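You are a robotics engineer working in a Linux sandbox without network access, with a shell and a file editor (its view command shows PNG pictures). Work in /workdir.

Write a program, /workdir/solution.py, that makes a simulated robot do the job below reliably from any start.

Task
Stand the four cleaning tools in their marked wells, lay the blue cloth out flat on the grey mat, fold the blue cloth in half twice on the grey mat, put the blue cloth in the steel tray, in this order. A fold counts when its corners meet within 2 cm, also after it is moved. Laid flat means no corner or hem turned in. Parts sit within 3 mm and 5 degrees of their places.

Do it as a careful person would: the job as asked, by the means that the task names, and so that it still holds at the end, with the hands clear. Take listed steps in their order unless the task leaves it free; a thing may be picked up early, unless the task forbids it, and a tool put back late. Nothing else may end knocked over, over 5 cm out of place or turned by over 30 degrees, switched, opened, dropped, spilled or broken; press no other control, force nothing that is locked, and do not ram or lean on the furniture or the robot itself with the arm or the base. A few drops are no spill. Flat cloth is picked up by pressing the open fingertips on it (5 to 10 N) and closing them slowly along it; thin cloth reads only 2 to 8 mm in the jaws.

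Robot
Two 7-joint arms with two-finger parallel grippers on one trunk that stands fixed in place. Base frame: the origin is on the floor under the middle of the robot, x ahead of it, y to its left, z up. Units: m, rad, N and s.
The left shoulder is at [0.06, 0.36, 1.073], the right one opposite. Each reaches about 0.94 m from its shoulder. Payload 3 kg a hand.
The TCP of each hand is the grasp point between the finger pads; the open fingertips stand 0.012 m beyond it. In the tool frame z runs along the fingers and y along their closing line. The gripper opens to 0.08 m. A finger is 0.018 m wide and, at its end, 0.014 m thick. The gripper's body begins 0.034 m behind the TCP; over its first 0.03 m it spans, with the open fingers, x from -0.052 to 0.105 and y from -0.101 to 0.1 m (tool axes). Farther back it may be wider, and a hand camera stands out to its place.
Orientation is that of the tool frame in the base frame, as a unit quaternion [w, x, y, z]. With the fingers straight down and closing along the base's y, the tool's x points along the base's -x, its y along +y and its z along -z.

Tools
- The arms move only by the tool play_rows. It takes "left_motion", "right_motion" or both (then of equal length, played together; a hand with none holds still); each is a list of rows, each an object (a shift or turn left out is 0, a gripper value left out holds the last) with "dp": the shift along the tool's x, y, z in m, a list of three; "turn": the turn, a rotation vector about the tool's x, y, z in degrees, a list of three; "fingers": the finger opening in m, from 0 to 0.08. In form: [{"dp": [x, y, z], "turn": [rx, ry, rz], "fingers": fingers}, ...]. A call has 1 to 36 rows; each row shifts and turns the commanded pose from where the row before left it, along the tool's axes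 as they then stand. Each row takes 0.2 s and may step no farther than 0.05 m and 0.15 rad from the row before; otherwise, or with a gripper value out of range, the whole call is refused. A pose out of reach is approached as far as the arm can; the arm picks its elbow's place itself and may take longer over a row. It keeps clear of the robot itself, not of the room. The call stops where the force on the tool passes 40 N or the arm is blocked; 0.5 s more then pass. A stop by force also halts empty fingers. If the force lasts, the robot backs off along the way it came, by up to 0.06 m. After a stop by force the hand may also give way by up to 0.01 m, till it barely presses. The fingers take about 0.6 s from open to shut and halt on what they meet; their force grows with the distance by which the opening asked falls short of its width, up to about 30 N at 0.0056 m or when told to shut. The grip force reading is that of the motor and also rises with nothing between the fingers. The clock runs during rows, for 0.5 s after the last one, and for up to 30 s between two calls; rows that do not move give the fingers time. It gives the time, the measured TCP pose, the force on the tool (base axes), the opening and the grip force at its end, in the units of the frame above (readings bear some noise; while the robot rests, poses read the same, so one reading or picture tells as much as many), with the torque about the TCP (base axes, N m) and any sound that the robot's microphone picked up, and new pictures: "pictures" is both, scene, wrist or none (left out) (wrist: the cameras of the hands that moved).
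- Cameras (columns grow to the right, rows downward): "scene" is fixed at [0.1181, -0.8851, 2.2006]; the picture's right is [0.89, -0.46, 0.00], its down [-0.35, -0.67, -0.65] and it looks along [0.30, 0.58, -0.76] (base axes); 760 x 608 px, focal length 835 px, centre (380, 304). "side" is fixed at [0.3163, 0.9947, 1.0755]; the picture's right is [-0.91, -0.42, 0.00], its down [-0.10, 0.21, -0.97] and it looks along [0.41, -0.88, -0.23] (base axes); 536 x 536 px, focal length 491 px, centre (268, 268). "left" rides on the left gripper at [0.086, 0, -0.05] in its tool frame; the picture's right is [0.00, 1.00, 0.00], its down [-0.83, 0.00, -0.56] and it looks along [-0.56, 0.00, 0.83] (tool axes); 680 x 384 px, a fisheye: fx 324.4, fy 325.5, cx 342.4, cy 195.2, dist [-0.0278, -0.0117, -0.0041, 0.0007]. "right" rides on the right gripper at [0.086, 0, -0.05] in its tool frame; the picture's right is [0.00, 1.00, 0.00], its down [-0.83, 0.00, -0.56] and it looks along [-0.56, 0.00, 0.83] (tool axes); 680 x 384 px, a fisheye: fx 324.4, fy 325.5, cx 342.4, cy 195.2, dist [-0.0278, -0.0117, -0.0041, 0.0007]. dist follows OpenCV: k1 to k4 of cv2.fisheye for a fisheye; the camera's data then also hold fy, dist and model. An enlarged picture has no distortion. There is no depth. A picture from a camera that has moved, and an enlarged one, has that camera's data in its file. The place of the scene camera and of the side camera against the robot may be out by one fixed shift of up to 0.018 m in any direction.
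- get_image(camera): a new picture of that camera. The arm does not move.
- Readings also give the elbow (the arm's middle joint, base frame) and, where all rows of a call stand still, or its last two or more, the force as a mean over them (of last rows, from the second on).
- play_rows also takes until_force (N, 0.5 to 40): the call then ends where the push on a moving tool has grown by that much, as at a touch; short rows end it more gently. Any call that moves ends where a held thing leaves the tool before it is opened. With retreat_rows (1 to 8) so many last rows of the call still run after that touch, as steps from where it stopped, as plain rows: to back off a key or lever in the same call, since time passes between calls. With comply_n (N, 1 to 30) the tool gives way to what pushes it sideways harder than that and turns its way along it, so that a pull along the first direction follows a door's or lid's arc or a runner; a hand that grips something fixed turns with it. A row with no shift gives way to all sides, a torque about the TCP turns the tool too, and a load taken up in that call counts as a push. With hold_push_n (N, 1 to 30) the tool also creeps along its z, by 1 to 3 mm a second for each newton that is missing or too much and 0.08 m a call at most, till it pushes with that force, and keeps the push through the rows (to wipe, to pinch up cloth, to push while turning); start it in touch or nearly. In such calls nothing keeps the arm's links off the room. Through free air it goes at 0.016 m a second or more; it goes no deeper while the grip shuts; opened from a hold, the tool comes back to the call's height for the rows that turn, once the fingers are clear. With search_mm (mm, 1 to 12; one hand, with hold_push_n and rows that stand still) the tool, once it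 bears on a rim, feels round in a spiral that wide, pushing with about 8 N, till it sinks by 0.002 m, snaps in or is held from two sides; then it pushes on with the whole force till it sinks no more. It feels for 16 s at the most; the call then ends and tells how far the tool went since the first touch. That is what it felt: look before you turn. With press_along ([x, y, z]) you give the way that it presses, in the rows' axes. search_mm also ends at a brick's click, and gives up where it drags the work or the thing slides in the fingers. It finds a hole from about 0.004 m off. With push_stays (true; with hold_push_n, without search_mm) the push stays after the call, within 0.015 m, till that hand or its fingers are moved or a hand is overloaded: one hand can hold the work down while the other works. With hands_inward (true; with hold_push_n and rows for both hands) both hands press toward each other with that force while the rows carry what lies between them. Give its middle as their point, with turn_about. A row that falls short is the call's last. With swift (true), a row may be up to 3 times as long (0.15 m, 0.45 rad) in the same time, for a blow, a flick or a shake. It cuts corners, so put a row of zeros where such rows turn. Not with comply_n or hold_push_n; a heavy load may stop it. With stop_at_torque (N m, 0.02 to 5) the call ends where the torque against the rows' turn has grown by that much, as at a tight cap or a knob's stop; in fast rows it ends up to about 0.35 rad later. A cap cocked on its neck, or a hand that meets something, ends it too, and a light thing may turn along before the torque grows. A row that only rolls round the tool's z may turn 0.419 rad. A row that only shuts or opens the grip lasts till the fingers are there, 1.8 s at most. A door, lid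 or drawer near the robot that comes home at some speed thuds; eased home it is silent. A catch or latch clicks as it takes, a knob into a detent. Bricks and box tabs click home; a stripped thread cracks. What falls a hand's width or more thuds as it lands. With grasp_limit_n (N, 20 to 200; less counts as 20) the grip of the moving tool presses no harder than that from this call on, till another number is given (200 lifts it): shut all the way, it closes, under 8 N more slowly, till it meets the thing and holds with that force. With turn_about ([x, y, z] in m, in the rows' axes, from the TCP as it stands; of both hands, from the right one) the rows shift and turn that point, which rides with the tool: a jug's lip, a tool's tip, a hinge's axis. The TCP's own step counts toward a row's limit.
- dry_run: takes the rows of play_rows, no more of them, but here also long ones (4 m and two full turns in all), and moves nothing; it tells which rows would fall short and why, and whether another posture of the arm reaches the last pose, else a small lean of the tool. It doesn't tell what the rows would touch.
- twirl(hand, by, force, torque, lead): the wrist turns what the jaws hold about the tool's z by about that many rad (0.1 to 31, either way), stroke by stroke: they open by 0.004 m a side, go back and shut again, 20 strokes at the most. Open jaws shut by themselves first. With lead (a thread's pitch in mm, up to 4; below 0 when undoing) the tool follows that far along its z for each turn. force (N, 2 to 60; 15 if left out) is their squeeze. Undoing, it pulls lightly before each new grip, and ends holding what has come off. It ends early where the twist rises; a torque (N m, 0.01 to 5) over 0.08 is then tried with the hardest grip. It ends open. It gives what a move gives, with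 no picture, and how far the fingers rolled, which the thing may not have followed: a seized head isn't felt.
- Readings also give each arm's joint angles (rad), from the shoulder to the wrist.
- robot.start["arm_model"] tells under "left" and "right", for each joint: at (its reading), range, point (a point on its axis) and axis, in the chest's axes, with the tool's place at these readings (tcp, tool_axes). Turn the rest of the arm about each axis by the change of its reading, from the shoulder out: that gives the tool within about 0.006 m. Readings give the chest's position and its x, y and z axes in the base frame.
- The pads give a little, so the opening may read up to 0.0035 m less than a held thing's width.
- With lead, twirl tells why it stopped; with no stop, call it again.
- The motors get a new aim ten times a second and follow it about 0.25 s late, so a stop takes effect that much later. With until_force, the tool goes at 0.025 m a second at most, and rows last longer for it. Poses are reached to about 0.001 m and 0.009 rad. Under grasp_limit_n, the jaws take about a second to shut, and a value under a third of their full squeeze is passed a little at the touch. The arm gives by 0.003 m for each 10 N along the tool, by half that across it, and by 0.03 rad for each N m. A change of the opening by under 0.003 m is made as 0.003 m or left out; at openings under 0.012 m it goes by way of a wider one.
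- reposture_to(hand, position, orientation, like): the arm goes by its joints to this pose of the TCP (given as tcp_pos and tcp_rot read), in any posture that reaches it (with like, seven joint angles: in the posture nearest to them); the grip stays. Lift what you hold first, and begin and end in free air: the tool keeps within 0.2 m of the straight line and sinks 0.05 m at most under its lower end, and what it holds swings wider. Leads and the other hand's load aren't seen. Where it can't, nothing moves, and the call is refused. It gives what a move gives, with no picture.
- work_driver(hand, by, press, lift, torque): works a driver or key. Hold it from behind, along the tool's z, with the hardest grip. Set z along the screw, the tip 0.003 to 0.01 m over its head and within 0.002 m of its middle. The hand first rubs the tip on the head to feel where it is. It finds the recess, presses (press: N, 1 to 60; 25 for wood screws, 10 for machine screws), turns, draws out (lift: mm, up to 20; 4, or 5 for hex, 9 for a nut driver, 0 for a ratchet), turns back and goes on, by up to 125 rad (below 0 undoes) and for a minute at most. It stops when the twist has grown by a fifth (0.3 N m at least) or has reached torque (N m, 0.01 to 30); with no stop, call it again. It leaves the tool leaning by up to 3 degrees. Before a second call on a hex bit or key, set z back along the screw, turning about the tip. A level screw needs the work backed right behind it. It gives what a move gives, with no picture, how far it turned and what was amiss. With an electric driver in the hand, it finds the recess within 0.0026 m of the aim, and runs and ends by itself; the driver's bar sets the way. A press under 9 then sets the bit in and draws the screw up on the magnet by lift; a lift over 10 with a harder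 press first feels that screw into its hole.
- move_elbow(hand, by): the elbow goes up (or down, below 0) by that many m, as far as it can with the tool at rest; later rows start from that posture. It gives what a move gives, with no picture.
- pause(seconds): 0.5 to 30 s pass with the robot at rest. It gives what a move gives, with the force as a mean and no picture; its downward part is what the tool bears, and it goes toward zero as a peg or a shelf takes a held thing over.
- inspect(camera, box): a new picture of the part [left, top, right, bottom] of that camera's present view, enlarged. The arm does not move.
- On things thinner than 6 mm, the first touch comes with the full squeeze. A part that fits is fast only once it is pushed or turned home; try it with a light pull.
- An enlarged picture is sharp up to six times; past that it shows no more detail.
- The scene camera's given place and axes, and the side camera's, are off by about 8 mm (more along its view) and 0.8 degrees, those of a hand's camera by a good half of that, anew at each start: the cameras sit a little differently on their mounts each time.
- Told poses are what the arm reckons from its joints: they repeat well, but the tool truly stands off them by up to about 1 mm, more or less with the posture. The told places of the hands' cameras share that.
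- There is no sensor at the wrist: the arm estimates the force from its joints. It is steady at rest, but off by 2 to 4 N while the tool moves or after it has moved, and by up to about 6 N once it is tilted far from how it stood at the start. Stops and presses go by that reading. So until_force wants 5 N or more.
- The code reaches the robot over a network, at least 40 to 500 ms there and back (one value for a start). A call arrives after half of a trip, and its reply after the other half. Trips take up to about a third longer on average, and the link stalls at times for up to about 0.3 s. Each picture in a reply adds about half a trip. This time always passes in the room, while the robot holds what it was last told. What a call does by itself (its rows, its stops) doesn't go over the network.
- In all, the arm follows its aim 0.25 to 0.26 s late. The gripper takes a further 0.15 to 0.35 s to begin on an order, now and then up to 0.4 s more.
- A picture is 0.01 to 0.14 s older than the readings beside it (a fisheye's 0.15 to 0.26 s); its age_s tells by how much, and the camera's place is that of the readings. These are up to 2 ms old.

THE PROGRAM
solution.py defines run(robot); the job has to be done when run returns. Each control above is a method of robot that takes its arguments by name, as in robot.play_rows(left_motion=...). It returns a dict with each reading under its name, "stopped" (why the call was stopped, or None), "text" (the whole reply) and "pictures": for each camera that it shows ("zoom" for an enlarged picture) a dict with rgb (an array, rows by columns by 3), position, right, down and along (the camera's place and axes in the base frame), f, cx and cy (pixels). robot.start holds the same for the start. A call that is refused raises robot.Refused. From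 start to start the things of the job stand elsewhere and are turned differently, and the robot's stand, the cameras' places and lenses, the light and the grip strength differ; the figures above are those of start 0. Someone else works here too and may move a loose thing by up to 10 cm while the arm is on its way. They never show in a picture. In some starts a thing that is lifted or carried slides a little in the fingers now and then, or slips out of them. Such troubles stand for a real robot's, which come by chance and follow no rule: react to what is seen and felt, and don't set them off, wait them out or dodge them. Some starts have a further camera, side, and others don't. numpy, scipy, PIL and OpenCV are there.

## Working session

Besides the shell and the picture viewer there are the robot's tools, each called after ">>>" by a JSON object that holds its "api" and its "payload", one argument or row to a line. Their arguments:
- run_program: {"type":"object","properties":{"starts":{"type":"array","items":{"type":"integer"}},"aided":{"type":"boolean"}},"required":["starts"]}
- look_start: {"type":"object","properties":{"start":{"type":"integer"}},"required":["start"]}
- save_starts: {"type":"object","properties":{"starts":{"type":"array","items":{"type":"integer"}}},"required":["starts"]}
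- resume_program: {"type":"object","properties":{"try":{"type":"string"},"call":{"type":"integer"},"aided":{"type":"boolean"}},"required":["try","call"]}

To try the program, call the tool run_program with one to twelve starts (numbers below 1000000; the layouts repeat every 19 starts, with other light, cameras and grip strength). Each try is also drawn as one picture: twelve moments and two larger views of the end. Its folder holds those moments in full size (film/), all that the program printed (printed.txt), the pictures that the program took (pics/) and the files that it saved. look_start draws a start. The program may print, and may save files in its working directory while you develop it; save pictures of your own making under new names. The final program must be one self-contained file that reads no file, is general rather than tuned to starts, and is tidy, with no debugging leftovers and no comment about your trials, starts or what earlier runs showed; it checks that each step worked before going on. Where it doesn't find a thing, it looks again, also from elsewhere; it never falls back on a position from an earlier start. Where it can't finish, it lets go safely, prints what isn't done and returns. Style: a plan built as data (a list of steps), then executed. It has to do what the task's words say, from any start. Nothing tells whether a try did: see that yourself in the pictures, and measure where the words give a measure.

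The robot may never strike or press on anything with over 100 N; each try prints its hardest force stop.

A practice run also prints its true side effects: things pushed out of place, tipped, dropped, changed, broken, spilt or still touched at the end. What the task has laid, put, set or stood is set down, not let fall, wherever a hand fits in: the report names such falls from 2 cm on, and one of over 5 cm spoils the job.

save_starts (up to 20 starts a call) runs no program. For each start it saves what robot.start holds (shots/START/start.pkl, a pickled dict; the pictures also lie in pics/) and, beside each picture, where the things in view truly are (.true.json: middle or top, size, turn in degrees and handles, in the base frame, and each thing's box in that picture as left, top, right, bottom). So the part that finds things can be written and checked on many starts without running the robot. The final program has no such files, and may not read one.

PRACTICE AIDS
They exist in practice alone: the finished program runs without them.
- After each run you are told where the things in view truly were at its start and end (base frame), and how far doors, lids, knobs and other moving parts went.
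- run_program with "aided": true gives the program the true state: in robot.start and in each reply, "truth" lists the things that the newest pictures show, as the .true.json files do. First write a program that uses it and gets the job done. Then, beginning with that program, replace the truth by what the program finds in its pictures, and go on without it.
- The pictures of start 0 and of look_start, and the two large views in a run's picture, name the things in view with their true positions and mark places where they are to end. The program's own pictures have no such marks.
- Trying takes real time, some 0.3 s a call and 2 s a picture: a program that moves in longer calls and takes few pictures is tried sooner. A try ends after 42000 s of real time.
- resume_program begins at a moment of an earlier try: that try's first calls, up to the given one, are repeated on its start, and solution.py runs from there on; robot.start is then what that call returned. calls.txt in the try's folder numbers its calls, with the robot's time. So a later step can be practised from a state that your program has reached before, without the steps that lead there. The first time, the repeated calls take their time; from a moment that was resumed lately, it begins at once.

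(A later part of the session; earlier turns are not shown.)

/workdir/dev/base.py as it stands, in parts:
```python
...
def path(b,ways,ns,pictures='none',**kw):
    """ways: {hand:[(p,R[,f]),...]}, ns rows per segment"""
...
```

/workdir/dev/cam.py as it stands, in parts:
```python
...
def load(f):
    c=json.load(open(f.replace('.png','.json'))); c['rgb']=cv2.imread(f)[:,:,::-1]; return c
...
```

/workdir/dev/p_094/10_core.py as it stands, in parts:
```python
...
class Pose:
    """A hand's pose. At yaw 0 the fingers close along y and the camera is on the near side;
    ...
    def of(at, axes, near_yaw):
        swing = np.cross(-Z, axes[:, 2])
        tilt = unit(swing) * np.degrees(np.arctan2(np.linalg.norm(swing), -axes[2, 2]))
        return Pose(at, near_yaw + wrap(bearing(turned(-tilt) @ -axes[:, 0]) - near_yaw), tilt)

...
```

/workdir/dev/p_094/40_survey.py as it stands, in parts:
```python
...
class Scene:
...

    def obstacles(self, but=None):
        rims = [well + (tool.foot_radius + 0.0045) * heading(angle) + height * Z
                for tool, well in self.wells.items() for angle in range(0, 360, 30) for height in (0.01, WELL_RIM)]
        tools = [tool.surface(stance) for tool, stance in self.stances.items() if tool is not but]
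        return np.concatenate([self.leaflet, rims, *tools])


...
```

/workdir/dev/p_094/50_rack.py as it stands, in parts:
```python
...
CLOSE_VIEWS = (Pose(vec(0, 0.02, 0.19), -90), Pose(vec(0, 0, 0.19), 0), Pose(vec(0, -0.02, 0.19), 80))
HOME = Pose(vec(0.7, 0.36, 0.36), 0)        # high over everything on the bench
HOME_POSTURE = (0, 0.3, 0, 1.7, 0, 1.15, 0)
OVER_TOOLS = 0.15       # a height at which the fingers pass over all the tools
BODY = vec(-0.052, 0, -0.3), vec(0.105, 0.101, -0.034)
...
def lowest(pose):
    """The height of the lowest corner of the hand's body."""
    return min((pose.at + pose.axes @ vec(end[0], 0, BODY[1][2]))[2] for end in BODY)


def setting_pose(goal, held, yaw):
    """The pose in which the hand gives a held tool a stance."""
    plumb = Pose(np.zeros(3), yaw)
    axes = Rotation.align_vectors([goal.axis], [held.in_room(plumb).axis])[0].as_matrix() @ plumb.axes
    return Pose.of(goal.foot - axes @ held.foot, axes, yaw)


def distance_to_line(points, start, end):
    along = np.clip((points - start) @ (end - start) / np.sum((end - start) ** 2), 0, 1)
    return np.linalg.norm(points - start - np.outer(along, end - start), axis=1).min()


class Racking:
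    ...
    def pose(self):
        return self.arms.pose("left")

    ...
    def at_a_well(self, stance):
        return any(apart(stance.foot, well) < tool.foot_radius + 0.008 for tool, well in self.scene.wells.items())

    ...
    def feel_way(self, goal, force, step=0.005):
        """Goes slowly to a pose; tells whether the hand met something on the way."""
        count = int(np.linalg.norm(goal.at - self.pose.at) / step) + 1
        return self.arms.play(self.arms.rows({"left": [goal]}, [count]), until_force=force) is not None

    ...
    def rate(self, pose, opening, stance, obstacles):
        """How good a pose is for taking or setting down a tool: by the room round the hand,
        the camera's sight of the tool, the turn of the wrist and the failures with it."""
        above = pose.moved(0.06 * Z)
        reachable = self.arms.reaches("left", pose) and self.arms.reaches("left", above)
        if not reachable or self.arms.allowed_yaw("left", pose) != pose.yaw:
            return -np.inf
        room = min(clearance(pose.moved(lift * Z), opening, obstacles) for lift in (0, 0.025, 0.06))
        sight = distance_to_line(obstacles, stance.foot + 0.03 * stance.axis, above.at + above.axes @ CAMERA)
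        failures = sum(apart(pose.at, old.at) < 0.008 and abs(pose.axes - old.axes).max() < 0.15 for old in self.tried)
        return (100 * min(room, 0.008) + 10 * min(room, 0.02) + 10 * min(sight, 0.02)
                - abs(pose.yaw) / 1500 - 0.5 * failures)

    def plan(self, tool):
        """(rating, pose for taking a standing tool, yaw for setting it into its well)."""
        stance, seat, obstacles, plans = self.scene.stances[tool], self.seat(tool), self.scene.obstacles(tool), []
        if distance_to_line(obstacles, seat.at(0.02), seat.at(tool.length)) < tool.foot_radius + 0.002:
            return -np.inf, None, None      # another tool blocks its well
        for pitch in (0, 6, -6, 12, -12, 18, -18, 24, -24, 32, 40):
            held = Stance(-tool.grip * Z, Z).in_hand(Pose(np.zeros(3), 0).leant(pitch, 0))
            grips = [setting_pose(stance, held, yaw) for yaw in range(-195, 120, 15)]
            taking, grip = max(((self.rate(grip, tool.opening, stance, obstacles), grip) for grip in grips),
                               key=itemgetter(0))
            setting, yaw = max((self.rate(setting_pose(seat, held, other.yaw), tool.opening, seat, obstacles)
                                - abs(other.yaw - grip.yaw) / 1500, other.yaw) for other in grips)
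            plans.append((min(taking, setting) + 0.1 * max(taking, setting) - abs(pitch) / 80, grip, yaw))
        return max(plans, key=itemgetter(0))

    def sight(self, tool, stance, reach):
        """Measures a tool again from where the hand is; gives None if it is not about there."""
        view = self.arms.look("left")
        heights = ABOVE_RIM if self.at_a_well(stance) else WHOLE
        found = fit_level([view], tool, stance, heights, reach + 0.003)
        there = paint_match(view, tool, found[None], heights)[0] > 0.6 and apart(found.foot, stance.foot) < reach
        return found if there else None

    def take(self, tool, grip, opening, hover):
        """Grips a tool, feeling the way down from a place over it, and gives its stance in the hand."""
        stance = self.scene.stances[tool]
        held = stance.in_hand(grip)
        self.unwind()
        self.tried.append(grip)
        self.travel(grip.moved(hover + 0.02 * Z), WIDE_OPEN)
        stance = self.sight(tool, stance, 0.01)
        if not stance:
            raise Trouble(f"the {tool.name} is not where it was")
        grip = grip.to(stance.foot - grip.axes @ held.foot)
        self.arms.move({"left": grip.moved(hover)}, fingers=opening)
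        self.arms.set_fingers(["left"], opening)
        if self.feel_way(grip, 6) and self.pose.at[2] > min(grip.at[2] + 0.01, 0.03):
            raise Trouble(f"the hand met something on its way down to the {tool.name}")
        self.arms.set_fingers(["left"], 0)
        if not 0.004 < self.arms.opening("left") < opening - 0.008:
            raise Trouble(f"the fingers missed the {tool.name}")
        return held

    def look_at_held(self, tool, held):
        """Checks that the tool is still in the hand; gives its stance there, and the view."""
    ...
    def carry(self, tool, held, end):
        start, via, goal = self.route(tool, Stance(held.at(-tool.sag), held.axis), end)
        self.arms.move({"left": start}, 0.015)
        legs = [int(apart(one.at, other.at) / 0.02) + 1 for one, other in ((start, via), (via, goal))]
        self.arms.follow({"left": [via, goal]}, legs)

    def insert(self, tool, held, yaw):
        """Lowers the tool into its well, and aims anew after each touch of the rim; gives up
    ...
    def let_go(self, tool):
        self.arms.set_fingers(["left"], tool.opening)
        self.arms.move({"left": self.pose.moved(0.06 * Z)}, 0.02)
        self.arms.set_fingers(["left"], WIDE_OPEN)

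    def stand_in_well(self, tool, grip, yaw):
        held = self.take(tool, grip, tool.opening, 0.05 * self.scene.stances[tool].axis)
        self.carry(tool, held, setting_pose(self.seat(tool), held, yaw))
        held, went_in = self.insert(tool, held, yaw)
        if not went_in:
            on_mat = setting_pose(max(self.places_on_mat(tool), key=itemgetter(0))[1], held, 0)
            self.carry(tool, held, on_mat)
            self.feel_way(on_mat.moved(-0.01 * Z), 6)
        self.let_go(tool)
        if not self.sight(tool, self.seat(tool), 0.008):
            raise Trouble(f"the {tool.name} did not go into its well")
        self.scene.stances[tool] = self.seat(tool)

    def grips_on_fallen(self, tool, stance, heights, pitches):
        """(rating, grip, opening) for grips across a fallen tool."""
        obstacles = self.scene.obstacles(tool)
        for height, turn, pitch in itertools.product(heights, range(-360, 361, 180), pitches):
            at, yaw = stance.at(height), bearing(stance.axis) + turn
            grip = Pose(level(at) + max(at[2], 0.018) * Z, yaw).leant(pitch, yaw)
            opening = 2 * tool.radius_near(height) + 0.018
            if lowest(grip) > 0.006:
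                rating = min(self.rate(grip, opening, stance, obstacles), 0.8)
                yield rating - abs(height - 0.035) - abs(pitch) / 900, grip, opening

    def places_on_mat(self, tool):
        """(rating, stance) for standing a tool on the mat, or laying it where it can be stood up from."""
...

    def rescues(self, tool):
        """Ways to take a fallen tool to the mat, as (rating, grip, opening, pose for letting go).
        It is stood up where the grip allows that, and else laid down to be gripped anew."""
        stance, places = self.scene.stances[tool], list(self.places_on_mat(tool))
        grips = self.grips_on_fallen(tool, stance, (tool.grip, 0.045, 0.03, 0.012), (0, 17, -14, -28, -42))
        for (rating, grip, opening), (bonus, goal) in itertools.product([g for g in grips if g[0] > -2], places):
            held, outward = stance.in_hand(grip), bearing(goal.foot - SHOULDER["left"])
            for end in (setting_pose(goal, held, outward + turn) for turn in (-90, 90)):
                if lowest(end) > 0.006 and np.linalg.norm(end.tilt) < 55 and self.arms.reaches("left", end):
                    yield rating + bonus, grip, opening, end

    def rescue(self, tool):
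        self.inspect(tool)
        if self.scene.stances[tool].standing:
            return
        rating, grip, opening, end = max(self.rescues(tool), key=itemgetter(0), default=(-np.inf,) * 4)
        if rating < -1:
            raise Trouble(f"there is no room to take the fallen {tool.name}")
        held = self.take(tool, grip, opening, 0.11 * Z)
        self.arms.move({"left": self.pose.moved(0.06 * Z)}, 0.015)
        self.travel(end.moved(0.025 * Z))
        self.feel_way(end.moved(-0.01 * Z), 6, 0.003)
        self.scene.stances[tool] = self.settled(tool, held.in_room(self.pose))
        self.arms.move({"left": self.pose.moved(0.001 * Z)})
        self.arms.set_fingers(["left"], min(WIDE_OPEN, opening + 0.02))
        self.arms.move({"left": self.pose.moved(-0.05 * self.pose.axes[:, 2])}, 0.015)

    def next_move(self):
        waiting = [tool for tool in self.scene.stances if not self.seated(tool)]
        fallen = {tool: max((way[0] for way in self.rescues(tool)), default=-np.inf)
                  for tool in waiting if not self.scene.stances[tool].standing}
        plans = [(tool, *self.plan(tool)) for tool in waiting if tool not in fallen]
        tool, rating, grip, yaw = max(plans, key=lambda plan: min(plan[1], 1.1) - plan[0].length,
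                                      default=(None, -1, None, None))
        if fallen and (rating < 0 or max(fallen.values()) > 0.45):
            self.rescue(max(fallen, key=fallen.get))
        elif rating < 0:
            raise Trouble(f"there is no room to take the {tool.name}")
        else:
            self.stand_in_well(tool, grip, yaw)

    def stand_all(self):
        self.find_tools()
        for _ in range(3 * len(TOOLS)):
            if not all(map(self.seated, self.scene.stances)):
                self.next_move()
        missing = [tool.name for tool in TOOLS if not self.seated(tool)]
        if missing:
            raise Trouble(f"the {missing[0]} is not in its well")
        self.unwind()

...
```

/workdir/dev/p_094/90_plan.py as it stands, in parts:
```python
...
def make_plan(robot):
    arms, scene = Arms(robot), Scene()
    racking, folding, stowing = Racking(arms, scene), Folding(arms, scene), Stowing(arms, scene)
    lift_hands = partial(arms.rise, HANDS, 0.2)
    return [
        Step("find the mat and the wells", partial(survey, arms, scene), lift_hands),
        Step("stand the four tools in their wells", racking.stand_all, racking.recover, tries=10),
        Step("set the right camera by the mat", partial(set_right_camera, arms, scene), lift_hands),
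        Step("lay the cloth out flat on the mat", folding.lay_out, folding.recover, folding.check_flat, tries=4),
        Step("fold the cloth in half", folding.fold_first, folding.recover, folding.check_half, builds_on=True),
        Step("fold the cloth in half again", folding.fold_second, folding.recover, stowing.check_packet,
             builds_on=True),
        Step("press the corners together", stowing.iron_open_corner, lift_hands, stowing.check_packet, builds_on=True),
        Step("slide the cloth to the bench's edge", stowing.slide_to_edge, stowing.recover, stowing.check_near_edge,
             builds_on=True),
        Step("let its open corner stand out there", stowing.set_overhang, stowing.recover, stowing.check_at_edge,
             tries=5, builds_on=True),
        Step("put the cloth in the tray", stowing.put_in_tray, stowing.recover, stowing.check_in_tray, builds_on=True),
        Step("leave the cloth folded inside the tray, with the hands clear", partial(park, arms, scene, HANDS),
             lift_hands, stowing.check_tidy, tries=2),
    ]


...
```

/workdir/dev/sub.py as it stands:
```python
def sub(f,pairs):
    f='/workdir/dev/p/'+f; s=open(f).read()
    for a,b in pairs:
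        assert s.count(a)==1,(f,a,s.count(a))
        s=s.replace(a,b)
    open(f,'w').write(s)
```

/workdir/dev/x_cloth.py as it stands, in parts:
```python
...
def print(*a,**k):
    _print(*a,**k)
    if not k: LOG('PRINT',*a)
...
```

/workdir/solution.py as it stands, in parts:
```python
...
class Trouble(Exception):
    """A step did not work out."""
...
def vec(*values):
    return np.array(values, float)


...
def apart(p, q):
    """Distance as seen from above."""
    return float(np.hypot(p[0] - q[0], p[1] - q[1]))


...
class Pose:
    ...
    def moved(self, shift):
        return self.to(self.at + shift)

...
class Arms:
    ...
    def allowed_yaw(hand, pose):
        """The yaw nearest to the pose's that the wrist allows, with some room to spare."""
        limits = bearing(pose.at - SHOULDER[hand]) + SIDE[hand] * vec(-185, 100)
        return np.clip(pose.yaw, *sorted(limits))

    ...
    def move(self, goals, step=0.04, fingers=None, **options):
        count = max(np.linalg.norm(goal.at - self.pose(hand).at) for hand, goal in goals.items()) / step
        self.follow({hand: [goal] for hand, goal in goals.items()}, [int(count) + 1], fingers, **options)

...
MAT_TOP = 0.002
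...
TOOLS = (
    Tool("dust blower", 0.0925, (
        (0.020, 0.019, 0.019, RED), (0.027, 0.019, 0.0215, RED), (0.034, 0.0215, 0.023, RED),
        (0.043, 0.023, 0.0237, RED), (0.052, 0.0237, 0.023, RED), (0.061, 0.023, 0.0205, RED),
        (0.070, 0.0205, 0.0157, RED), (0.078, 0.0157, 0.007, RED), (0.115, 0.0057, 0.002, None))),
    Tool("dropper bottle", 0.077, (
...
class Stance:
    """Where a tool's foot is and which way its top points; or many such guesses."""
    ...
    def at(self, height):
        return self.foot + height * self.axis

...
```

View /workdir/runs/096_start263/film.png

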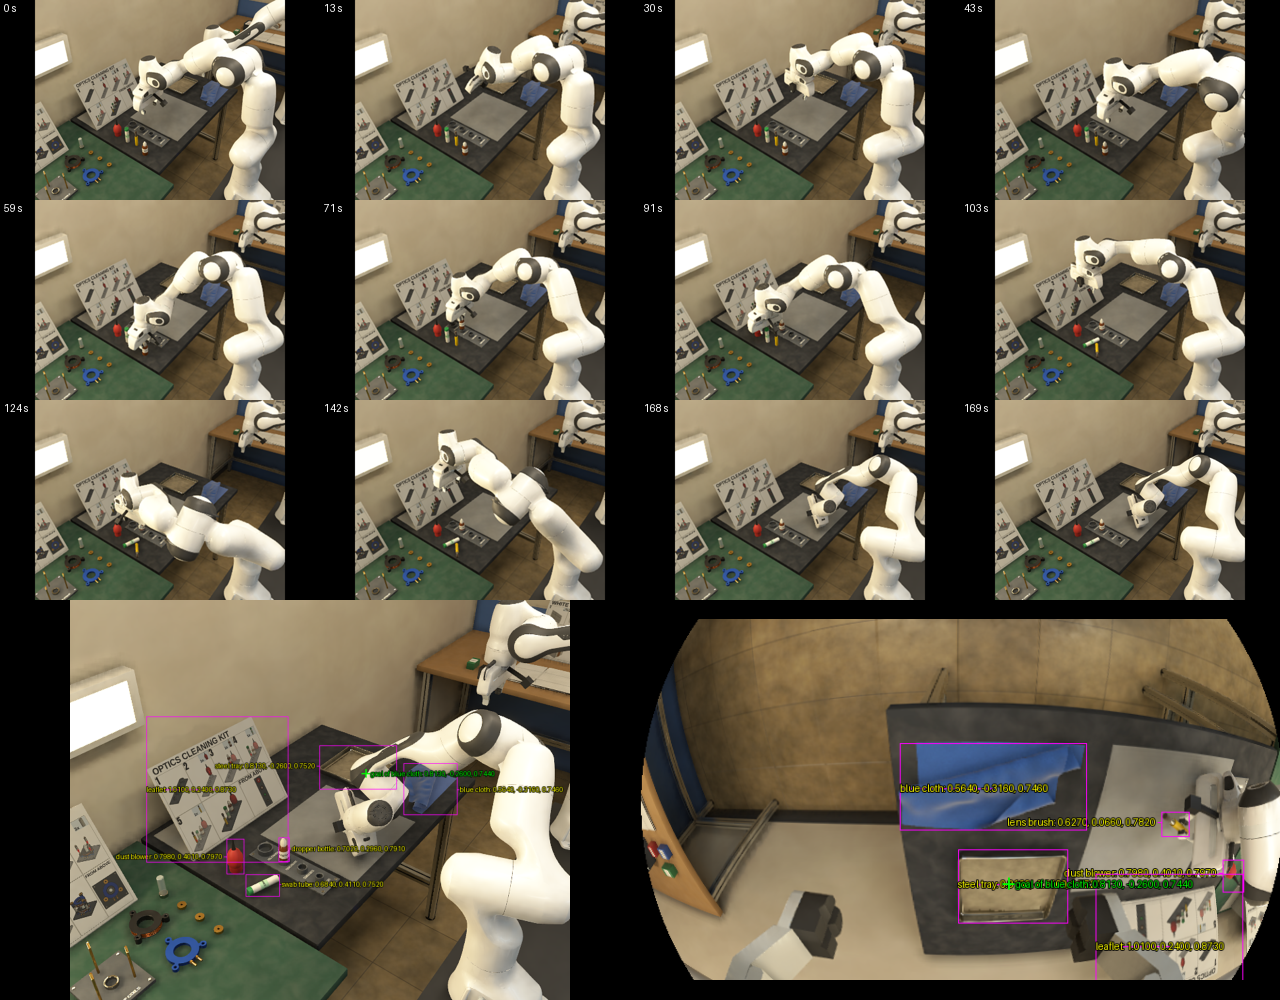

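```bash
cd /workdir; python3 - <<'E'
import sys,numpy as np,pickle,itertools
sys.path.insert(0,'.'); import solution as s
from scipy.spatial.transform import Rotation as R
np.set_printoptions(precision=3,suppress=True)
A=R.from_quat([-0.47,0.785,-0.352,0.196]).as_matrix(); at=np.array([0.6306,0.0899,0.0481])
print(A); p=s.Pose.of(at,A,0); print(p, s.lowest(p))
for x,y in itertools.product((-.052,.105),(-.101,.101)): print(x,y,at+A@[x,y,-.034])
print('camera',at+A@[.086,0,-.05])
print('wrist',at+A@[0,0,-.207])
S=pickle.load(open('shots/0/start.pkl','rb')); 
for j in S['arm_model']['left']['joints'] if isinstance(S['arm_model']['left'],dict) and 'joints' in S['arm_model']['left'] else [S['arm_model']['left']]: print(j)
E
grep -n "row 26" -B12 -A3 runs/093_start16/log.txt | cut -c1-250; grep -n "row 26" runs/093_start16/log.txt | head -1
```

```text
[[-0.481 -0.6    0.639]
 [-0.876  0.31  -0.369]
 [ 0.023 -0.737 -0.675]]
Pose(at=array([0.631, 0.09 , 0.048]), yaw=61.820117070261915, tilt=array([-23.752, -41.172,   0.   ])) 0.06985112187263937
-0.052 -0.101 [0.695 0.117 0.144]
-0.052 0.101 [ 0.573  0.179 -0.005]
0.105 -0.101 [ 0.619 -0.021  0.148]
0.105 0.101 [ 0.498  0.042 -0.001]
camera [0.557 0.033 0.084]
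wrist [0.498 0.166 0.188]
{'at': [0.00227, -0.27838, -0.02217, 2.32687, -0.00663, 1.09293, -0.01606], 'range': [[-2.86234, 2.86234], [-1.72788, 1.72788], [-2.86234, 2.86234], [0.10472, 3.03687], [-2.86234, 2.86234], [-0.57596, 3.12414], [-3.64774, 2.07694]], 'point': [[0.06, 0.36, 0.0], [0.06, 0.36, 0.0], [-0.0268, 0.3602, 0.3038], [0.0525, 0.3619, 0.3265], [0.4313, 0.3685, 0.2232], [0.4313, 0.3685, 0.2232], [0.5193, 0.3699, 0.1162]], 'axis': [[0.0, 0.0, -1.0], [0.0023, 1.0, 0.0], [0.2748, -0.0006, -0.9615], [-0.0191, 0.9998, -0.0061], [-0.8879, -0.0142, 0.4598], [-0.0161, 0.9999, -0.0002], [-0.0001, 0.0002, 1.0]], 'slides': [False, False, False, False, False, False, False], 'tcp': [0.5194, 0.3698, 0.0162], 'tool_axes': [[-1.0, -0.0001, -0.0001], [-0.0001, 1.0, -0.0002], [0.0001, -0.0002, -1.0]]}
16-[49 81s] HELD swab tube V49 open 0.0236 change [0.0, 0.0, 0.0] paint [0.86 1.  ] mid [634.6, 295.5, 823.1] true [635.0, 295.0, 824.0] 1
17-[54 89s] let_go (swab tube) -> None  | true [0.634, 0.294, 0.795] tilt 0
18-[61 101s] take (lens brush, P([0.655  0.4006 0.0725] y-75 t[ 0. -0.]), 0.0320, [0.   0.   0.05]) -> S([0.     0.     0.0725] [ 0.  0. -1.])  | true [0.656, 0.399, 0.792] tilt 1
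19-[63 105s] carried lens brush 0.0145 0.0145 21.2
20-[65 107s] DROPPED lens brush [-4.0, 10.0, 0.0]
21-[65 107s] PRINT Trouble: dropped lens brush
22-[67 110s] ===== stand the four tools in their wells
23-[74 122s] note dust blower 3 ([797.5, 401.4, 797.5], 0, False) true ([798.0, 401.0, 797.0], 0)
24-[74 122s] note lens brush 3 ([536.8, 372.1, 752.0], 90, False) true ([537.0, 371.0, 751.0], 95)
25-[81 138s] note lens brush 3 ([536.6, 372.4, 753.2], 91, False) true ([537.0, 371.0, 751.0], 95)
26-[88 154s]    STOP stopped in row 22 (left hand): the force on the tool changed by as much as was asked; the commanded pose now l
27-[89 160s] take (lens brush, P([0.5461 0.3532 0.018 ] y-64 t[0. 0.]), 0.0340, [0.   0.   0.11]) -> S([-0.03    0.      0.0031] [0.999 0.    0.032])  | true [0.538, 0.372, 0.751] tilt 95
28:[91 162s]    STOP stopped in row 26 (left hand): the force on the tool passed its limit at 40 N (the readings are from after the
29:[91 169s] rescue (., lens brush) TROUBLE stopped in row 26 (left hand): the force on the tool passed its limit at 40 N (the readings are from after the stop); the commanded pose is now the measured one
30:[91 169s] PRINT Trouble: stopped in row 26 (left hand): the force on the tool passed its limit at 40 N (the readings are from after the stop); the commanded pose is now the measured one
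31-[92 169s]    STOP stopped in row 2 (left hand): the force on the tool changed by as much as was asked; the commanded pose now li
32-[94 173s] ===== stand the four tools in their wells
33-[101 184s] note dust blower 3 ([797.4, 401.4, 797.5], 0, False) true ([798.0, 401.0, 797.0], 0)
28:[91 162s]    STOP stopped in row 26 (left hand): the force on the tool passed its limit at 40 N (the readings are from after the
```

View /workdir/runs/096_start263/pics/098_scene.png

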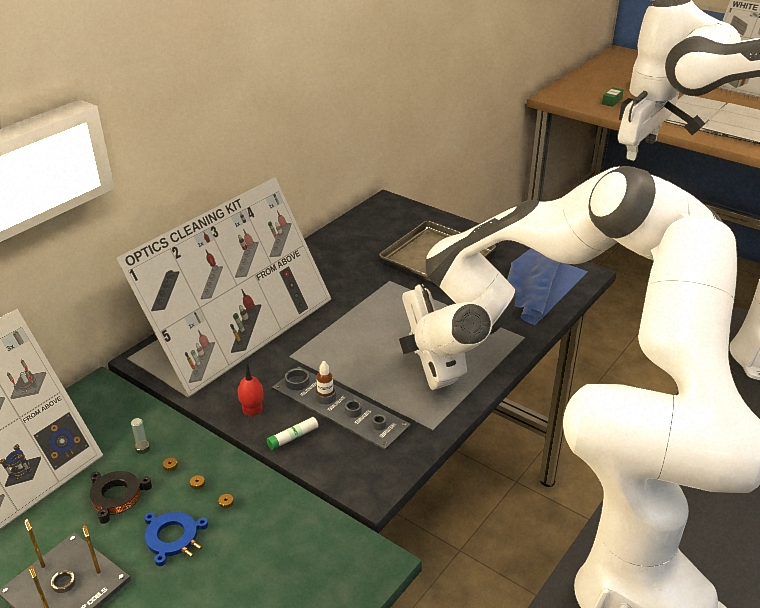

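View /workdir/runs/094_start262/film.png

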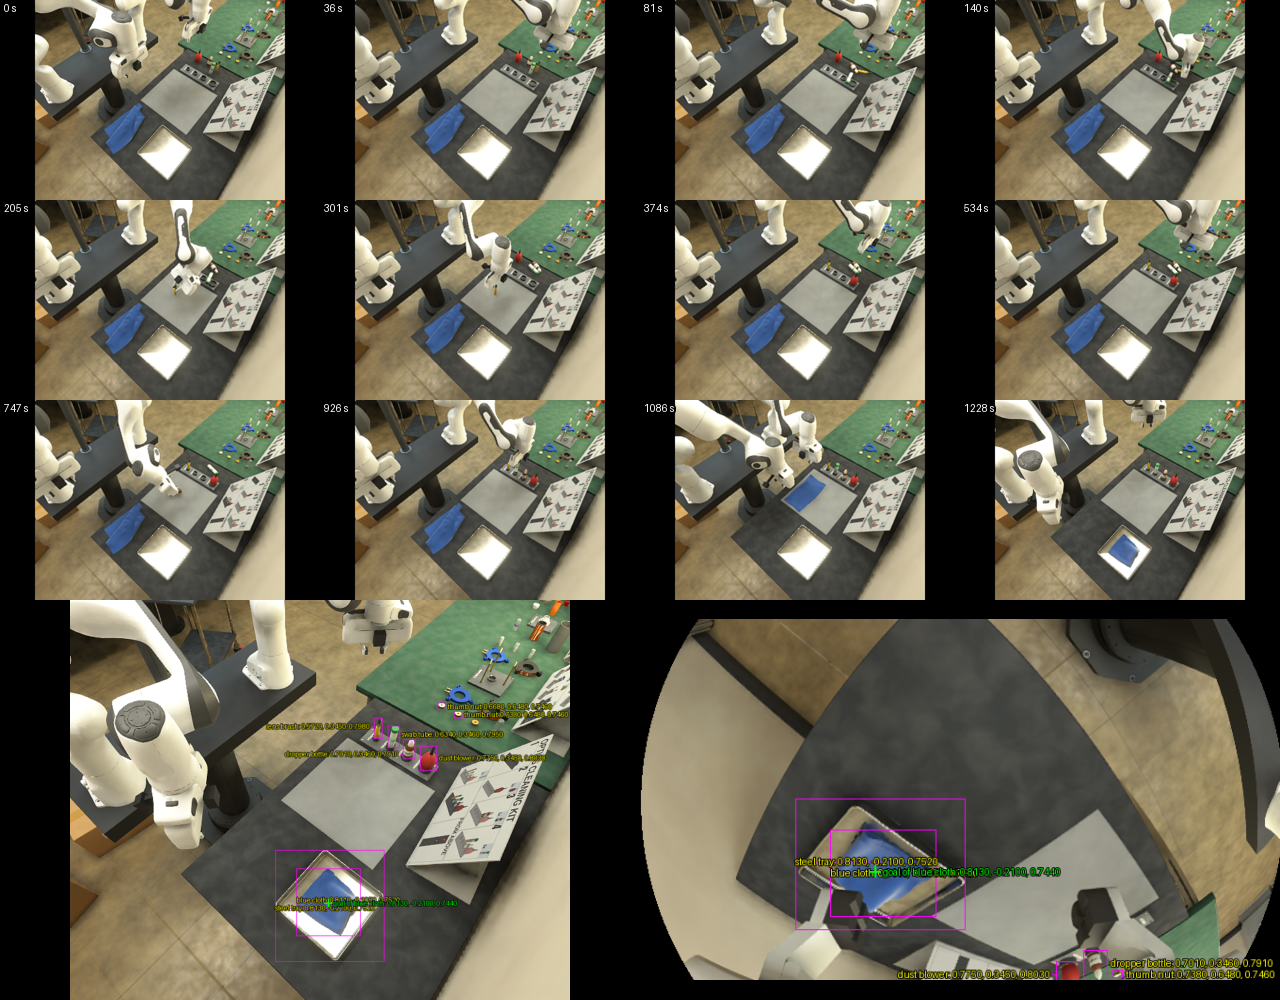

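```bash
cd /workdir; sed -n 30,330p runs/094_start262/calls.txt | awk '{printf "%s:%d%s ", $1,$2,($4=="play_rows"?"":"R")}'; echo; python3 - <<'E'
import glob,json,numpy as np
for f in sorted(glob.glob('runs/094_start262/pics/*_left.json'))[:150]:
    j=json.load(open(f)); 
    print(f[-13:-10],np.round(j['position'],3),np.round(j['along'],2),j.get('time_s',''),end=' | ')
print(j.keys())
E
```

```text
30:72 31:80 32:82 33:83 34:85 35:86 36:90 37:91 38:105 39:106 40:107 41:111 42:112 43:115 44:116 45:123 46:127R 47:130 48:131 49:133 50:134 51:140 52:142 53:144 54:147 55:150 56:152 57:153 58:155 59:162 60:164 61:165 62:169 63:170 64:173 65:174 66:181 67:182 68:184 69:185 70:191 71:192 72:194 73:202 74:204 75:206 76:207 77:209 78:214 79:215 80:216 81:220 82:221 83:224 84:226 85:235 86:236 87:238 88:239 89:245 90:246 91:248 92:251 93:252 94:254 95:262 96:263 97:264 98:267 99:269 100:272 101:274 102:283 103:285 104:286 105:289 106:291 107:293 108:294 109:300 110:302 111:303 112:305 113:308 114:309 115:311 116:314 117:315 118:317 119:318 120:320 121:323 122:325 123:327 124:329 125:330 126:334 127:335 128:337 129:338 130:341 131:343 132:344 133:348 134:349 135:350 136:351 137:353 138:356 139:358 140:360 141:362 142:363 143:368 144:369 145:370 146:374 147:375 148:378 149:379 150:388 151:389 152:391 153:392 154:398 155:399 156:401 157:406 158:407 159:408 160:411 161:412 162:415 163:417 164:431 165:432 166:433 167:437 168:438 169:442 170:443 171:451 172:452 173:454 174:455 175:460 176:462 177:464 178:469 179:470 180:471 181:473 182:475 183:478 184:479 185:489 186:490 187:491 188:495 189:496 190:499 191:500 192:507 193:512R 194:514 195:516 196:518 197:519 198:524 199:525 200:527 201:533 202:534 203:535 204:538 205:540 206:543 207:545 208:556 209:557 210:558 211:562 212:563 213:566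 214:567 215:574 216:575 217:577 218:578 219:583 220:585 221:587 222:592 223:593 224:594 225:596 226:598 227:601 228:602 229:611 230:612 231:613 232:617 233:618 234:622 235:623 236:630 237:634R 238:637 239:638 240:640 241:641 242:646 243:648 244:650 245:655 246:656 247:657 248:659 249:660 250:664 251:665 252:674 253:675 254:676 255:680 256:681 257:684 258:686 259:695 260:696 261:698 262:699 263:704 264:706 265:708 266:713 267:716 268:718 269:719 270:721 271:725 272:726 273:727 274:731 275:732 276:735 277:736 278:747 279:748 280:750 281:751 282:756 283:758 284:760 285:766 286:769 287:770 288:772 289:773 290:778 291:779 292:780 293:783 294:785 295:788 296:789 297:796 298:797 299:799 300:800 301:806 302:807 303:809 304:814 305:818 306:819 307:820 308:822 309:826 310:827 311:828 312:832 313:833 314:836 315:837 316:847 317:848 318:850 319:851 320:856 321:858 322:860 323:865 324:868 325:870 326:871 327:873 328:879 329:880 330:882 
000 [0.49  0.324 1.099] [ 0.56  0.   -0.83]  | 005 [0.415 0.18  1.2  ] [ 0.56  0.   -0.83]  | 008 [0.733 0.264 1.102] [-0.16 -0.05 -0.99]  | 010 [0.646 0.38  1.077] [ 0.01 -0.24 -0.97]  | 013 [0.554 0.328 1.016] [ 0.24 -0.04 -0.97]  | 016 [0.49  0.217 1.052] [ 0.56 -0.   -0.83]  | 018 [0.622 0.191 1.05 ] [ 0.1   0.56 -0.82]  | 023 [0.77 0.29 1.09] [-0.01  0.56 -0.83]  | 026 [0.55  0.291 1.09 ] [ 0.    0.56 -0.83]  | 029 [0.423 0.466 1.091] [ 0.56  0.01 -0.83]  | 032 [0.724 0.548 0.939] [-0.39 -0.4  -0.83]  | 045 [0.77  0.291 1.09 ] [-0.01  0.56 -0.83]  | 047 [0.548 0.292 1.09 ] [ 0.01  0.56 -0.83]  | 050 [0.424 0.466 1.09 ] [ 0.56  0.   -0.83]  | 054 [0.753 0.586 0.98 ] [-0.   -0.56 -0.83]  | 057 [0.667 0.479 0.98 ] [ 0.57  0.   -0.82]  | 059 [0.738 0.374 0.98 ] [ 0.1   0.56 -0.83]  | 065 [0.693 0.452 0.939] [ 0.51  0.24 -0.83]  | 081 [0.629 0.223 0.98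 ] [ 0.   -0.56 -0.83]  | 083 [0.542 0.118 0.981] [ 0.56  0.   -0.83]  | 086 [0.608 0.015 0.981] [ 0.14  0.54 -0.83]  | 088 [0.639 0.143 0.983] [-0.05 -0.13 -0.99]  | 104 [0.734 0.474 0.98 ] [-0.   -0.56 -0.83]  | 107 [0.648 0.369 0.98 ] [ 0.57  0.   -0.82]  | 109 [0.719 0.265 0.98 ] [ 0.09  0.56 -0.82]  | 112 [0.709 0.49  0.939] [ 0.12 -0.55 -0.83]  | 125 [0.769 0.291 1.09 ] [-0.    0.57 -0.83]  | 127 [0.549 0.291 1.09 ] [ 0.    0.56 -0.83]  | 129 [0.424 0.466 1.091] [ 0.56  0.01 -0.83]  | 133 [0.603 0.467 1.111] [ 0.56 -0.   -0.83]  | 135 [0.669 0.563 1.11 ] [-0.   -0.56 -0.83]  | 137 [0.51  0.562 1.111] [-0.   -0.56 -0.83]  | 140 [0.547 0.116 0.934] [ 0.56  0.   -0.83]  | 147 [0.488 0.346 0.931] [ 0.56  0.   -0.83]  | 150 [0.488 0.346 0.9  ] [ 0.56  0.   -0.83]  | 156 [0.487 0.347 0.928] [ 0.56  0.   -0.83]  | 158 [0.489 0.467 0.952] [ 0.56 -0.   -0.83]  | 166 [0.692 0.348 0.92 ] [ 0.56 -0.   -0.83]  | 168 [0.691 0.346 0.917] [ 0.56  0.01 -0.83]  | 175 [0.69  0.346 0.946] [ 0.56  0.   -0.83]  | 178 [0.724 0.602 0.98 ] [ 0.   -0.56 -0.83]  | 181 [0.638 0.497 0.98 ] [ 0.56  0.   -0.83]  | 183 [0.709 0.392 0.98 ] [ 0.1   0.56 -0.83]  | 185 [0.646 0.534 0.937] [ 0.5  -0.25 -0.83]  | 194 [0.77  0.291 1.09 ] [ 0.    0.56 -0.83]  | 196 [0.55  0.29  1.089] [ 0.    0.56 -0.83]  | 198 [0.422 0.466 1.09 ] [ 0.57  0.   -0.82]  | 202 [0.724 0.602 0.981] [ 0.   -0.56 -0.83]  | 204 [0.637 0.496 0.981] [ 0.56  0.   -0.83]  | 206 [0.708 0.39  0.98 ] [ 0.1   0.56 -0.82]  | 208 [0.637 0.54  0.91 ] [ 0.7  -0.36 -0.62]  | 217 [0.77 0.29 1.09] [-0.    0.56 -0.83]  | 219 [0.55  0.291 1.09 ] [-0.    0.56 -0.83]  | 221 [0.424 0.467 1.09 ] [ 0.56 -0.   -0.83]  | 225 [0.724 0.601 0.98 ] [-0.   -0.56 -0.83]  | 227 [0.636 0.496 0.98 ] [ 0.57  0.   -0.82]  | 229 [0.709 0.391 0.98 ] [ 0.09  0.56 -0.83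]  | 234 [0.658 0.527 0.957] [ 0.31 -0.16 -0.94]  | 243 [0.77  0.291 1.091] [ 0.    0.56 -0.83]  | 245 [0.55  0.292 1.09 ] [-0.    0.56 -0.83]  | 247 [0.423 0.467 1.091] [ 0.56 -0.   -0.83]  | 250 [0.712 0.563 0.981] [-0.   -0.56 -0.83]  | 252 [0.625 0.458 0.979] [ 0.57 -0.01 -0.82]  | 255 [0.698 0.352 0.98 ] [ 0.09  0.56 -0.82]  | 257 [0.626 0.486 0.938] [ 0.53 -0.18 -0.83]  | 266 [0.77  0.291 1.09 ] [ 0.    0.56 -0.83]  | 268 [0.549 0.29  1.09 ] [ 0.    0.56 -0.83]  | 270 [0.423 0.466 1.089] [ 0.56  0.   -0.83]  | 273 [0.713 0.564 0.98 ] [-0.   -0.56 -0.83]  | 275 [0.626 0.457 0.98 ] [ 0.56  0.01 -0.83]  | 277 [0.697 0.352 0.98 ] [ 0.1   0.56 -0.82]  | 282 [0.586 0.502 0.91 ] [ 0.74 -0.26 -0.63]  | 290 [0.77  0.291 1.09 ] [ 0.    0.57 -0.82]  | 292 [0.55  0.291 1.091] [-0.    0.56 -0.83]  | 295 [0.424 0.467 1.091] [ 0.56 -0.   -0.83]  | 298 [0.725 0.603 0.98 ] [-0.   -0.56 -0.83]  | 300 [0.638 0.497 0.98 ] [ 0.57 -0.   -0.82]  | 302 [0.709 0.392 0.98 ] [ 0.1   0.56 -0.82]  | 304 [0.616 0.57  0.911] [ 0.65 -0.43 -0.63]  | 318 [0.629 0.223 0.979] [ 0.   -0.56 -0.83]  | 320 [0.543 0.117 0.98 ] [ 0.56  0.01 -0.83]  | 322 [0.608 0.014 0.98 ] [ 0.14  0.54 -0.83]  | 325 [0.628 0.119 0.982] [ 0.05  0.13 -0.99]  | 338 [0.712 0.564 0.981] [ 0.   -0.56 -0.83]  | 340 [0.627 0.457 0.981] [ 0.56  0.   -0.83]  | 343 [0.697 0.352 0.979] [ 0.1   0.56 -0.83]  | 345 [0.614 0.493 0.938] [ 0.53 -0.19 -0.83]  | 358 [0.551 0.163 0.98 ] [-0.   -0.56 -0.83]  | 361 [0.465 0.056 0.981] [ 0.56  0.   -0.83]  | 363 [ 0.516 -0.042  0.98 ] [ 0.22  0.52 -0.82]  | 365 [0.543 0.047 0.983] [ 0.07  0.11 -0.99]  | 378 [0.548 0.14  0.94 ] [ 0.54 -0.15 -0.83]  | 385 [0.616 0.347 0.906] [ 0.57  0.   -0.82]  | 387 [0.617 0.347 0.901] [ 0.56  0.   -0.83]  | 393 [0.618 0.346 0.933] [ 0.56  0.   -0.83]  | 395 [0.463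 0.176 0.952] [ 0.56 -0.   -0.83]  | 403 [0.548 0.346 0.918] [ 0.57  0.01 -0.82]  | 405 [0.549 0.347 0.914] [ 0.56 -0.   -0.83]  | 411 [0.55  0.348 0.943] [ 0.56 -0.   -0.83]  | 433 [ 0.56  -0.022  1.02 ] [-0.06 -0.56 -0.83]  | 448 [0.652 0.286 1.019] [ 0.   -0.56 -0.83]  | 456 [0.654 0.287 1.02 ] [-0.01 -0.56 -0.83]  | 461 [0.646 0.301 0.806] [ 0.01 -0.56 -0.83]  | 469 [0.569 0.238 1.   ] [-0.   -0.56 -0.83]  | dict_keys(['position', 'right', 'down', 'along', 'f', 'cx', 'cy', 'fy', 'dist', 'model', 'age_s'])
```

```bash
cd /workdir; python3 - <<'E'
import cv2,numpy as np
ims=[cv2.imread(f'runs/094_start262/pics/{n}_left.png') for n in ('185','208','257','304')]
cv2.imwrite('dev/o.jpg',np.vstack([np.hstack(ims[:2]),np.hstack(ims[2:])]))
E
```

```text
(no output)
```

View /workdir/dev/o.jpg

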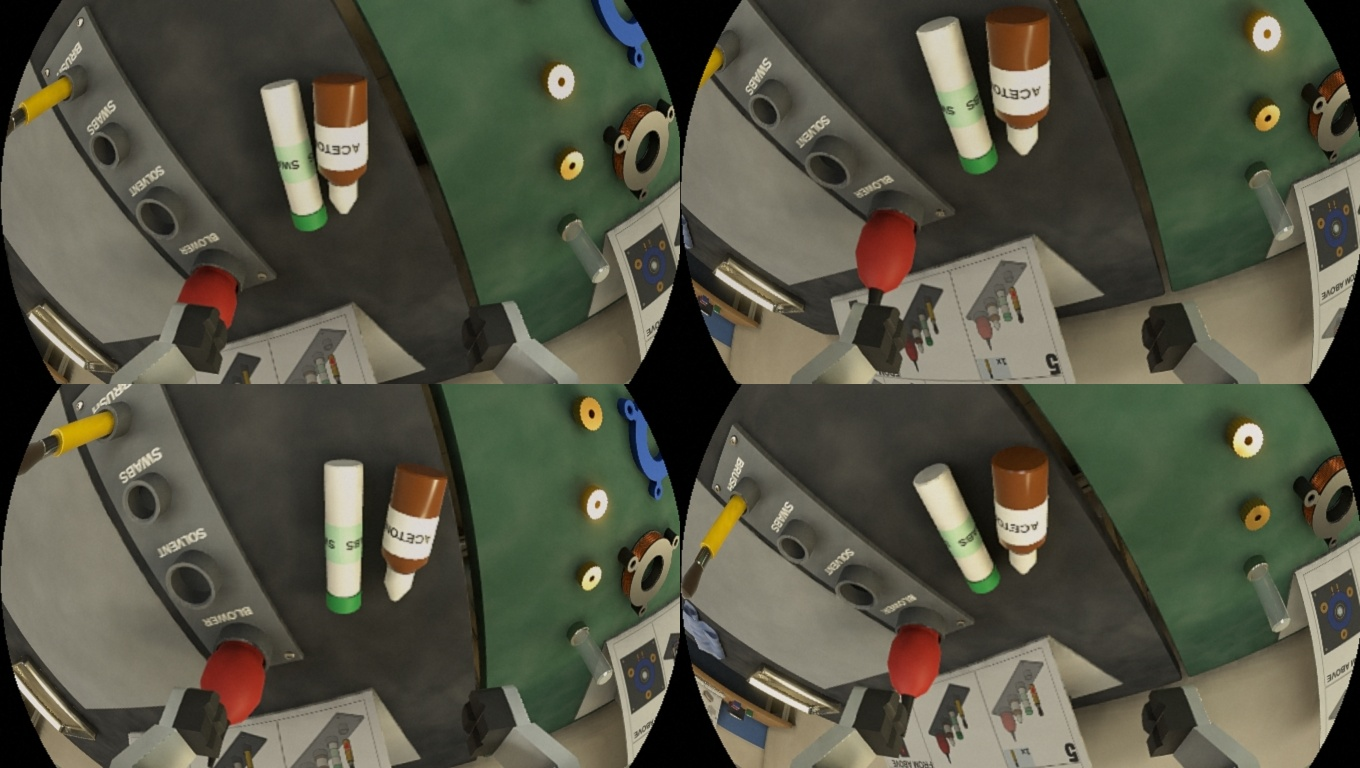

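```bash
cd /workdir; cp -r dev/p dev/p_096; python3 - <<'E'
import sys; sys.path.insert(0,'dev')
from sub import sub
sub('40_survey.py',[('''    def obstacles(self, but=None):
''','''    def obstacles(self, *but):
'''),('if tool is not but]','if tool not in but]')])
sub('90_plan.py',[('racking.recover, tries=10','racking.recover, tries=16')])
sub('50_rack.py',[
('''    return min((pose.at + pose.axes @ vec(end[0], 0, BODY[1][2]))[2] for end in BODY)
''','''    return min((pose.at + pose.axes @ vec(end[0], side * BODY[1][1], BODY[1][2]))[2]
               for end in BODY for side in (-1, 1))
'''),
('''HOME = Pose(''','''WAITING_PLACES = (vec(0, -0.13, MAT_TOP), vec(-0.17, 0.34, 0), vec(0.08, 0.35, 0), vec(0.08, 0.02, MAT_TOP))
HOME = Pose('''),
('''        if not reachable or self.arms.allowed_yaw("left", pose) != pose.yaw:
''','''        if not reachable or self.arms.allowed_yaw("left", pose) != pose.yaw or lowest(pose) < 0.006:
'''),
('''    def plan(self, tool):
        """(rating, pose for taking a standing tool, yaw for setting it into its well)."""
        stance, seat, obstacles, plans = self.scene.stances[tool], self.seat(tool), self.scene.obstacles(tool), []
        if distance_to_line(obstacles, seat.at(0.02), seat.at(tool.length)) < tool.foot_radius + 0.002:
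            return -np.inf, None, None      # another tool blocks its well
''','''    def plan(self, tool, goal):
        """(rating, pose for taking a standing tool, yaw for setting it down at its goal)."""
        stance, obstacles, plans = self.scene.stances[tool], self.scene.obstacles(tool), []
        if distance_to_line(obstacles, goal.at(0.02), goal.at(tool.length)) < tool.foot_radius + 0.002:
            return -np.inf, None, None      # another tool blocks that place
'''),
('''self.rate(setting_pose(seat, held, other.yaw), tool.opening, seat, obstacles)''','''self.rate(setting_pose(goal, held, other.yaw), tool.opening, goal, obstacles)'''),
('''            raise Trouble(f"the fingers missed the {tool.name}")
        return held
''','''            raise Trouble(f"the fingers missed the {tool.name}")
        del self.scene.stances[tool]
        return held
'''),
('''    def stand_in_well(self, tool, grip, yaw):
        held = self.take(tool, grip, tool.opening, 0.05 * self.scene.stances[tool].axis)
        self.carry(tool, held, setting_pose(self.seat(tool), held, yaw))
        held, went_in = self.insert(tool, held, yaw)
        if not went_in:
            on_mat = setting_pose(max(self.places_on_mat(tool), key=itemgetter(0))[1], held, 0)
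            self.carry(tool, held, on_mat)
            self.feel_way(on_mat.moved(-0.01 * Z), 6)
        self.let_go(tool)
        if not self.sight(tool, self.seat(tool), 0.008):
            raise Trouble(f"the {tool.name} did not go into its well")
        self.scene.stances[tool] = self.seat(tool)

    def grips_on_fallen(self, tool, stance, heights, pitches):
        """(rating, grip, opening) for grips across a fallen tool."""
        obstacles = self.scene.obstacles(tool)
''','''    def set_down(self, tool, held, end):
        self.carry(tool, held, end)
        self.feel_way(end.moved(-0.01 * Z), 6)

    def stand(self, tool, goal, grip, yaw):
        """Takes a standing tool to its well, or to a place to wait."""
        held = self.take(tool, grip, tool.opening, 0.05 * self.scene.stances[tool].axis)
        if self.at_a_well(goal):
            self.carry(tool, held, setting_pose(goal, held, yaw))
            held, went_in = self.insert(tool, held, yaw)
            if not went_in:
                self.set_down(tool, held, setting_pose(max(self.places_on_mat(tool), key=itemgetter(0))[1], held, 0))
        else:
            self.set_down(tool, held, setting_pose(goal, held, yaw))
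        self.let_go(tool)
        if not self.sight(tool, goal, 0.008):
            raise Trouble(f"the {tool.name} does not stand where it should")
        self.scene.stances[tool] = goal

    def grips_on_fallen(self, tool, stance, heights, pitches, without=()):
        """(rating, grip, opening) for grips across a fallen tool."""
        obstacles = self.scene.obstacles(tool, *without)
'''),
('''            if lowest(grip) > 0.006:
                rating = min(self.rate(grip, opening, stance, obstacles), 0.8)
                yield rating - abs(height - 0.035) - abs(pitch) / 900, grip, opening
''','''            rating = min(self.rate(grip, opening, stance, obstacles), 0.8)
            yield rating - abs(height - 0.035) - abs(pitch) / 900, grip, opening
'''),
('''    def rescues(self, tool):
''','''    def rescues(self, tool, without=()):
'''),
('''(0, 17, -14, -28, -42))
''','''(0, 17, -14, -28, -42), without)
'''),
('''    def rescue(self, tool):
''','''    def ease(self, tool, without=()):
        """How well a fallen tool can be taken, if need be with some others out of the way."""
        return max((way[0] for way in self.rescues(tool, without)), default=-np.inf)

    def make_room(self, fallen):
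        """Moves a standing tool that hinders the grip on a fallen one; tells whether it did."""
        stances = self.scene.stances
        standing = [tool for tool in stances if stances[tool].standing]
        groups = [group for count in range(len(standing) + 1) for group in itertools.combinations(standing, count)]
        moves = []
        for tool in max(groups, key=lambda group: min(self.ease(fallen, group), 0.6) - 0.15 * len(group)):
            goals = [self.seat(tool)] + [Stance(self.scene.mat + place, Z) for place in WAITING_PLACES]
            moves += [(tool, goal, *self.plan(tool, goal)) for goal in goals
                      if apart(goal.foot, stances[fallen].at(fallen.length / 2)) > 0.19]
        tool, goal, rating, grip, yaw = max(moves, key=lambda move: min(move[2], 0.9), default=NO_MOVE)
        if rating >= 0:
            self.stand(tool, goal, grip, yaw)
        return rating >= 0

    def rescue(self, tool):
'''),
('''        fallen = {tool: max((way[0] for way in self.rescues(tool)), default=-np.inf)
                  for tool in waiting if not self.scene.stances[tool].standing}
        plans = [(tool, *self.plan(tool)) for tool in waiting if tool not in fallen]
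        tool, rating, grip, yaw = max(plans, key=lambda plan: min(plan[1], 1.1) - plan[0].length,
                                      default=(None, -1, None, None))
        if fallen and (rating < 0 or max(fallen.values()) > 0.45):
            self.rescue(max(fallen, key=fallen.get))
        elif rating < 0:
            raise Trouble(f"there is no room to take the {tool.name}")
        else:
            self.stand_in_well(tool, grip, yaw)
''','''        fallen = {tool: self.ease(tool) for tool in waiting if not self.scene.stances[tool].standing}
        if fallen:
            if max(fallen.values()) > 0.45 or not any(map(self.make_room, fallen)):
                self.rescue(max(fallen, key=fallen.get))
            return
        moves = [(tool, self.seat(tool), *self.plan(tool, self.seat(tool))) for tool in waiting]
        tool, goal, rating, grip, yaw = max(moves, key=lambda move: min(move[2], 1.1) - move[0].length)
        if rating < 0:
            raise Trouble(f"there is no room to take the {tool.name}")
        self.stand(tool, goal, grip, yaw)
'''),
('''OVER_TOOLS = 0.15 ''','''NO_MOVE = None, None, -np.inf, None, None
OVER_TOOLS = 0.15 '''),
('''        for _ in range(3 * len(TOOLS)):
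''','''        for _ in range(4 * len(TOOLS)):
'''),
])
E
dev/build.sh; python3 dev/smoke.py; awk 'length>120' solution.py; cat dev/nset.py | head -30; cat dev/pick.py | head -30
```

```text
1762 lines
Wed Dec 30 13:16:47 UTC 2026
The job is done.
104 calls 196 s
# cases (run, views, tool, truth, mat) for each logged note() of a tool that is not standing on the bench
import sys,re; sys.path.insert(0,'/workdir/dev')
from top import *
import off
def cases(pattern):
    for d in sorted(glob.glob(f'/workdir/runs/{pattern}')):
        run=d.split('/')[-1]; V=loadall(run); ks=sorted(V); seen={}
        mat=level(np.array(V[ks[8]][0].truth['grey mat']['top']))
        for m in re.finditer(r'\[(\d+) \d+s\] note (\w+ \w+) (\d+) ',open(d+'/log.txt').read()):
            n,name=int(m[1]),m[2]; tool=next(t for t in TOOLS if t.name==name)
            vs=[V[k][0] for k in ks if k<=n][-3:]; T=vs[-1].truth[name]
            if (T['tilt']<2 and abs(T['centre'][2]-.74-tool.length/2)<.004) or T['centre'][2]<.5: continue
            close=vs[-1].pose.at[2]<.22; key=(name,tuple(np.round(T['centre'],2)),close)
            if key in seen: continue
            if close and apart(vs[1].pose.at,T['centre'])>.09: continue
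            seen[key]=1; yield run,n,vs,tool,T,mat,close
def wells_of(mat): return np.array([mat+vec(x,0.23,0) for x in(0.1075,0.0335,-0.034,-0.0955)])
def err(s,tool,T): return f"{1e3*np.linalg.norm(s.at(tool.length/2)+.74*Z-T['centre']):3.0f}mm {np.degrees(np.arccos(s.axis[2]))-T['tilt']:4.0f}d" if s else '  none     '
import cv2,numpy as np,sys
run=sys.argv[1]; ims=[]
for n in sys.argv[2:]:
    i=cv2.imread(f'/workdir/runs/{run}/pics/{n}.png'); i=cv2.resize(i,(680,384)); cv2.putText(i,n,(5,15),0,0.5,(0,255,255)); ims.append(i)
if len(ims)%2: ims.append(ims[0]*0)
cv2.imwrite('/workdir/dev/o.jpg',np.vstack([np.hstack(ims[i:i+2]) for i in range(0,len(ims),2)]),[1,92])
```

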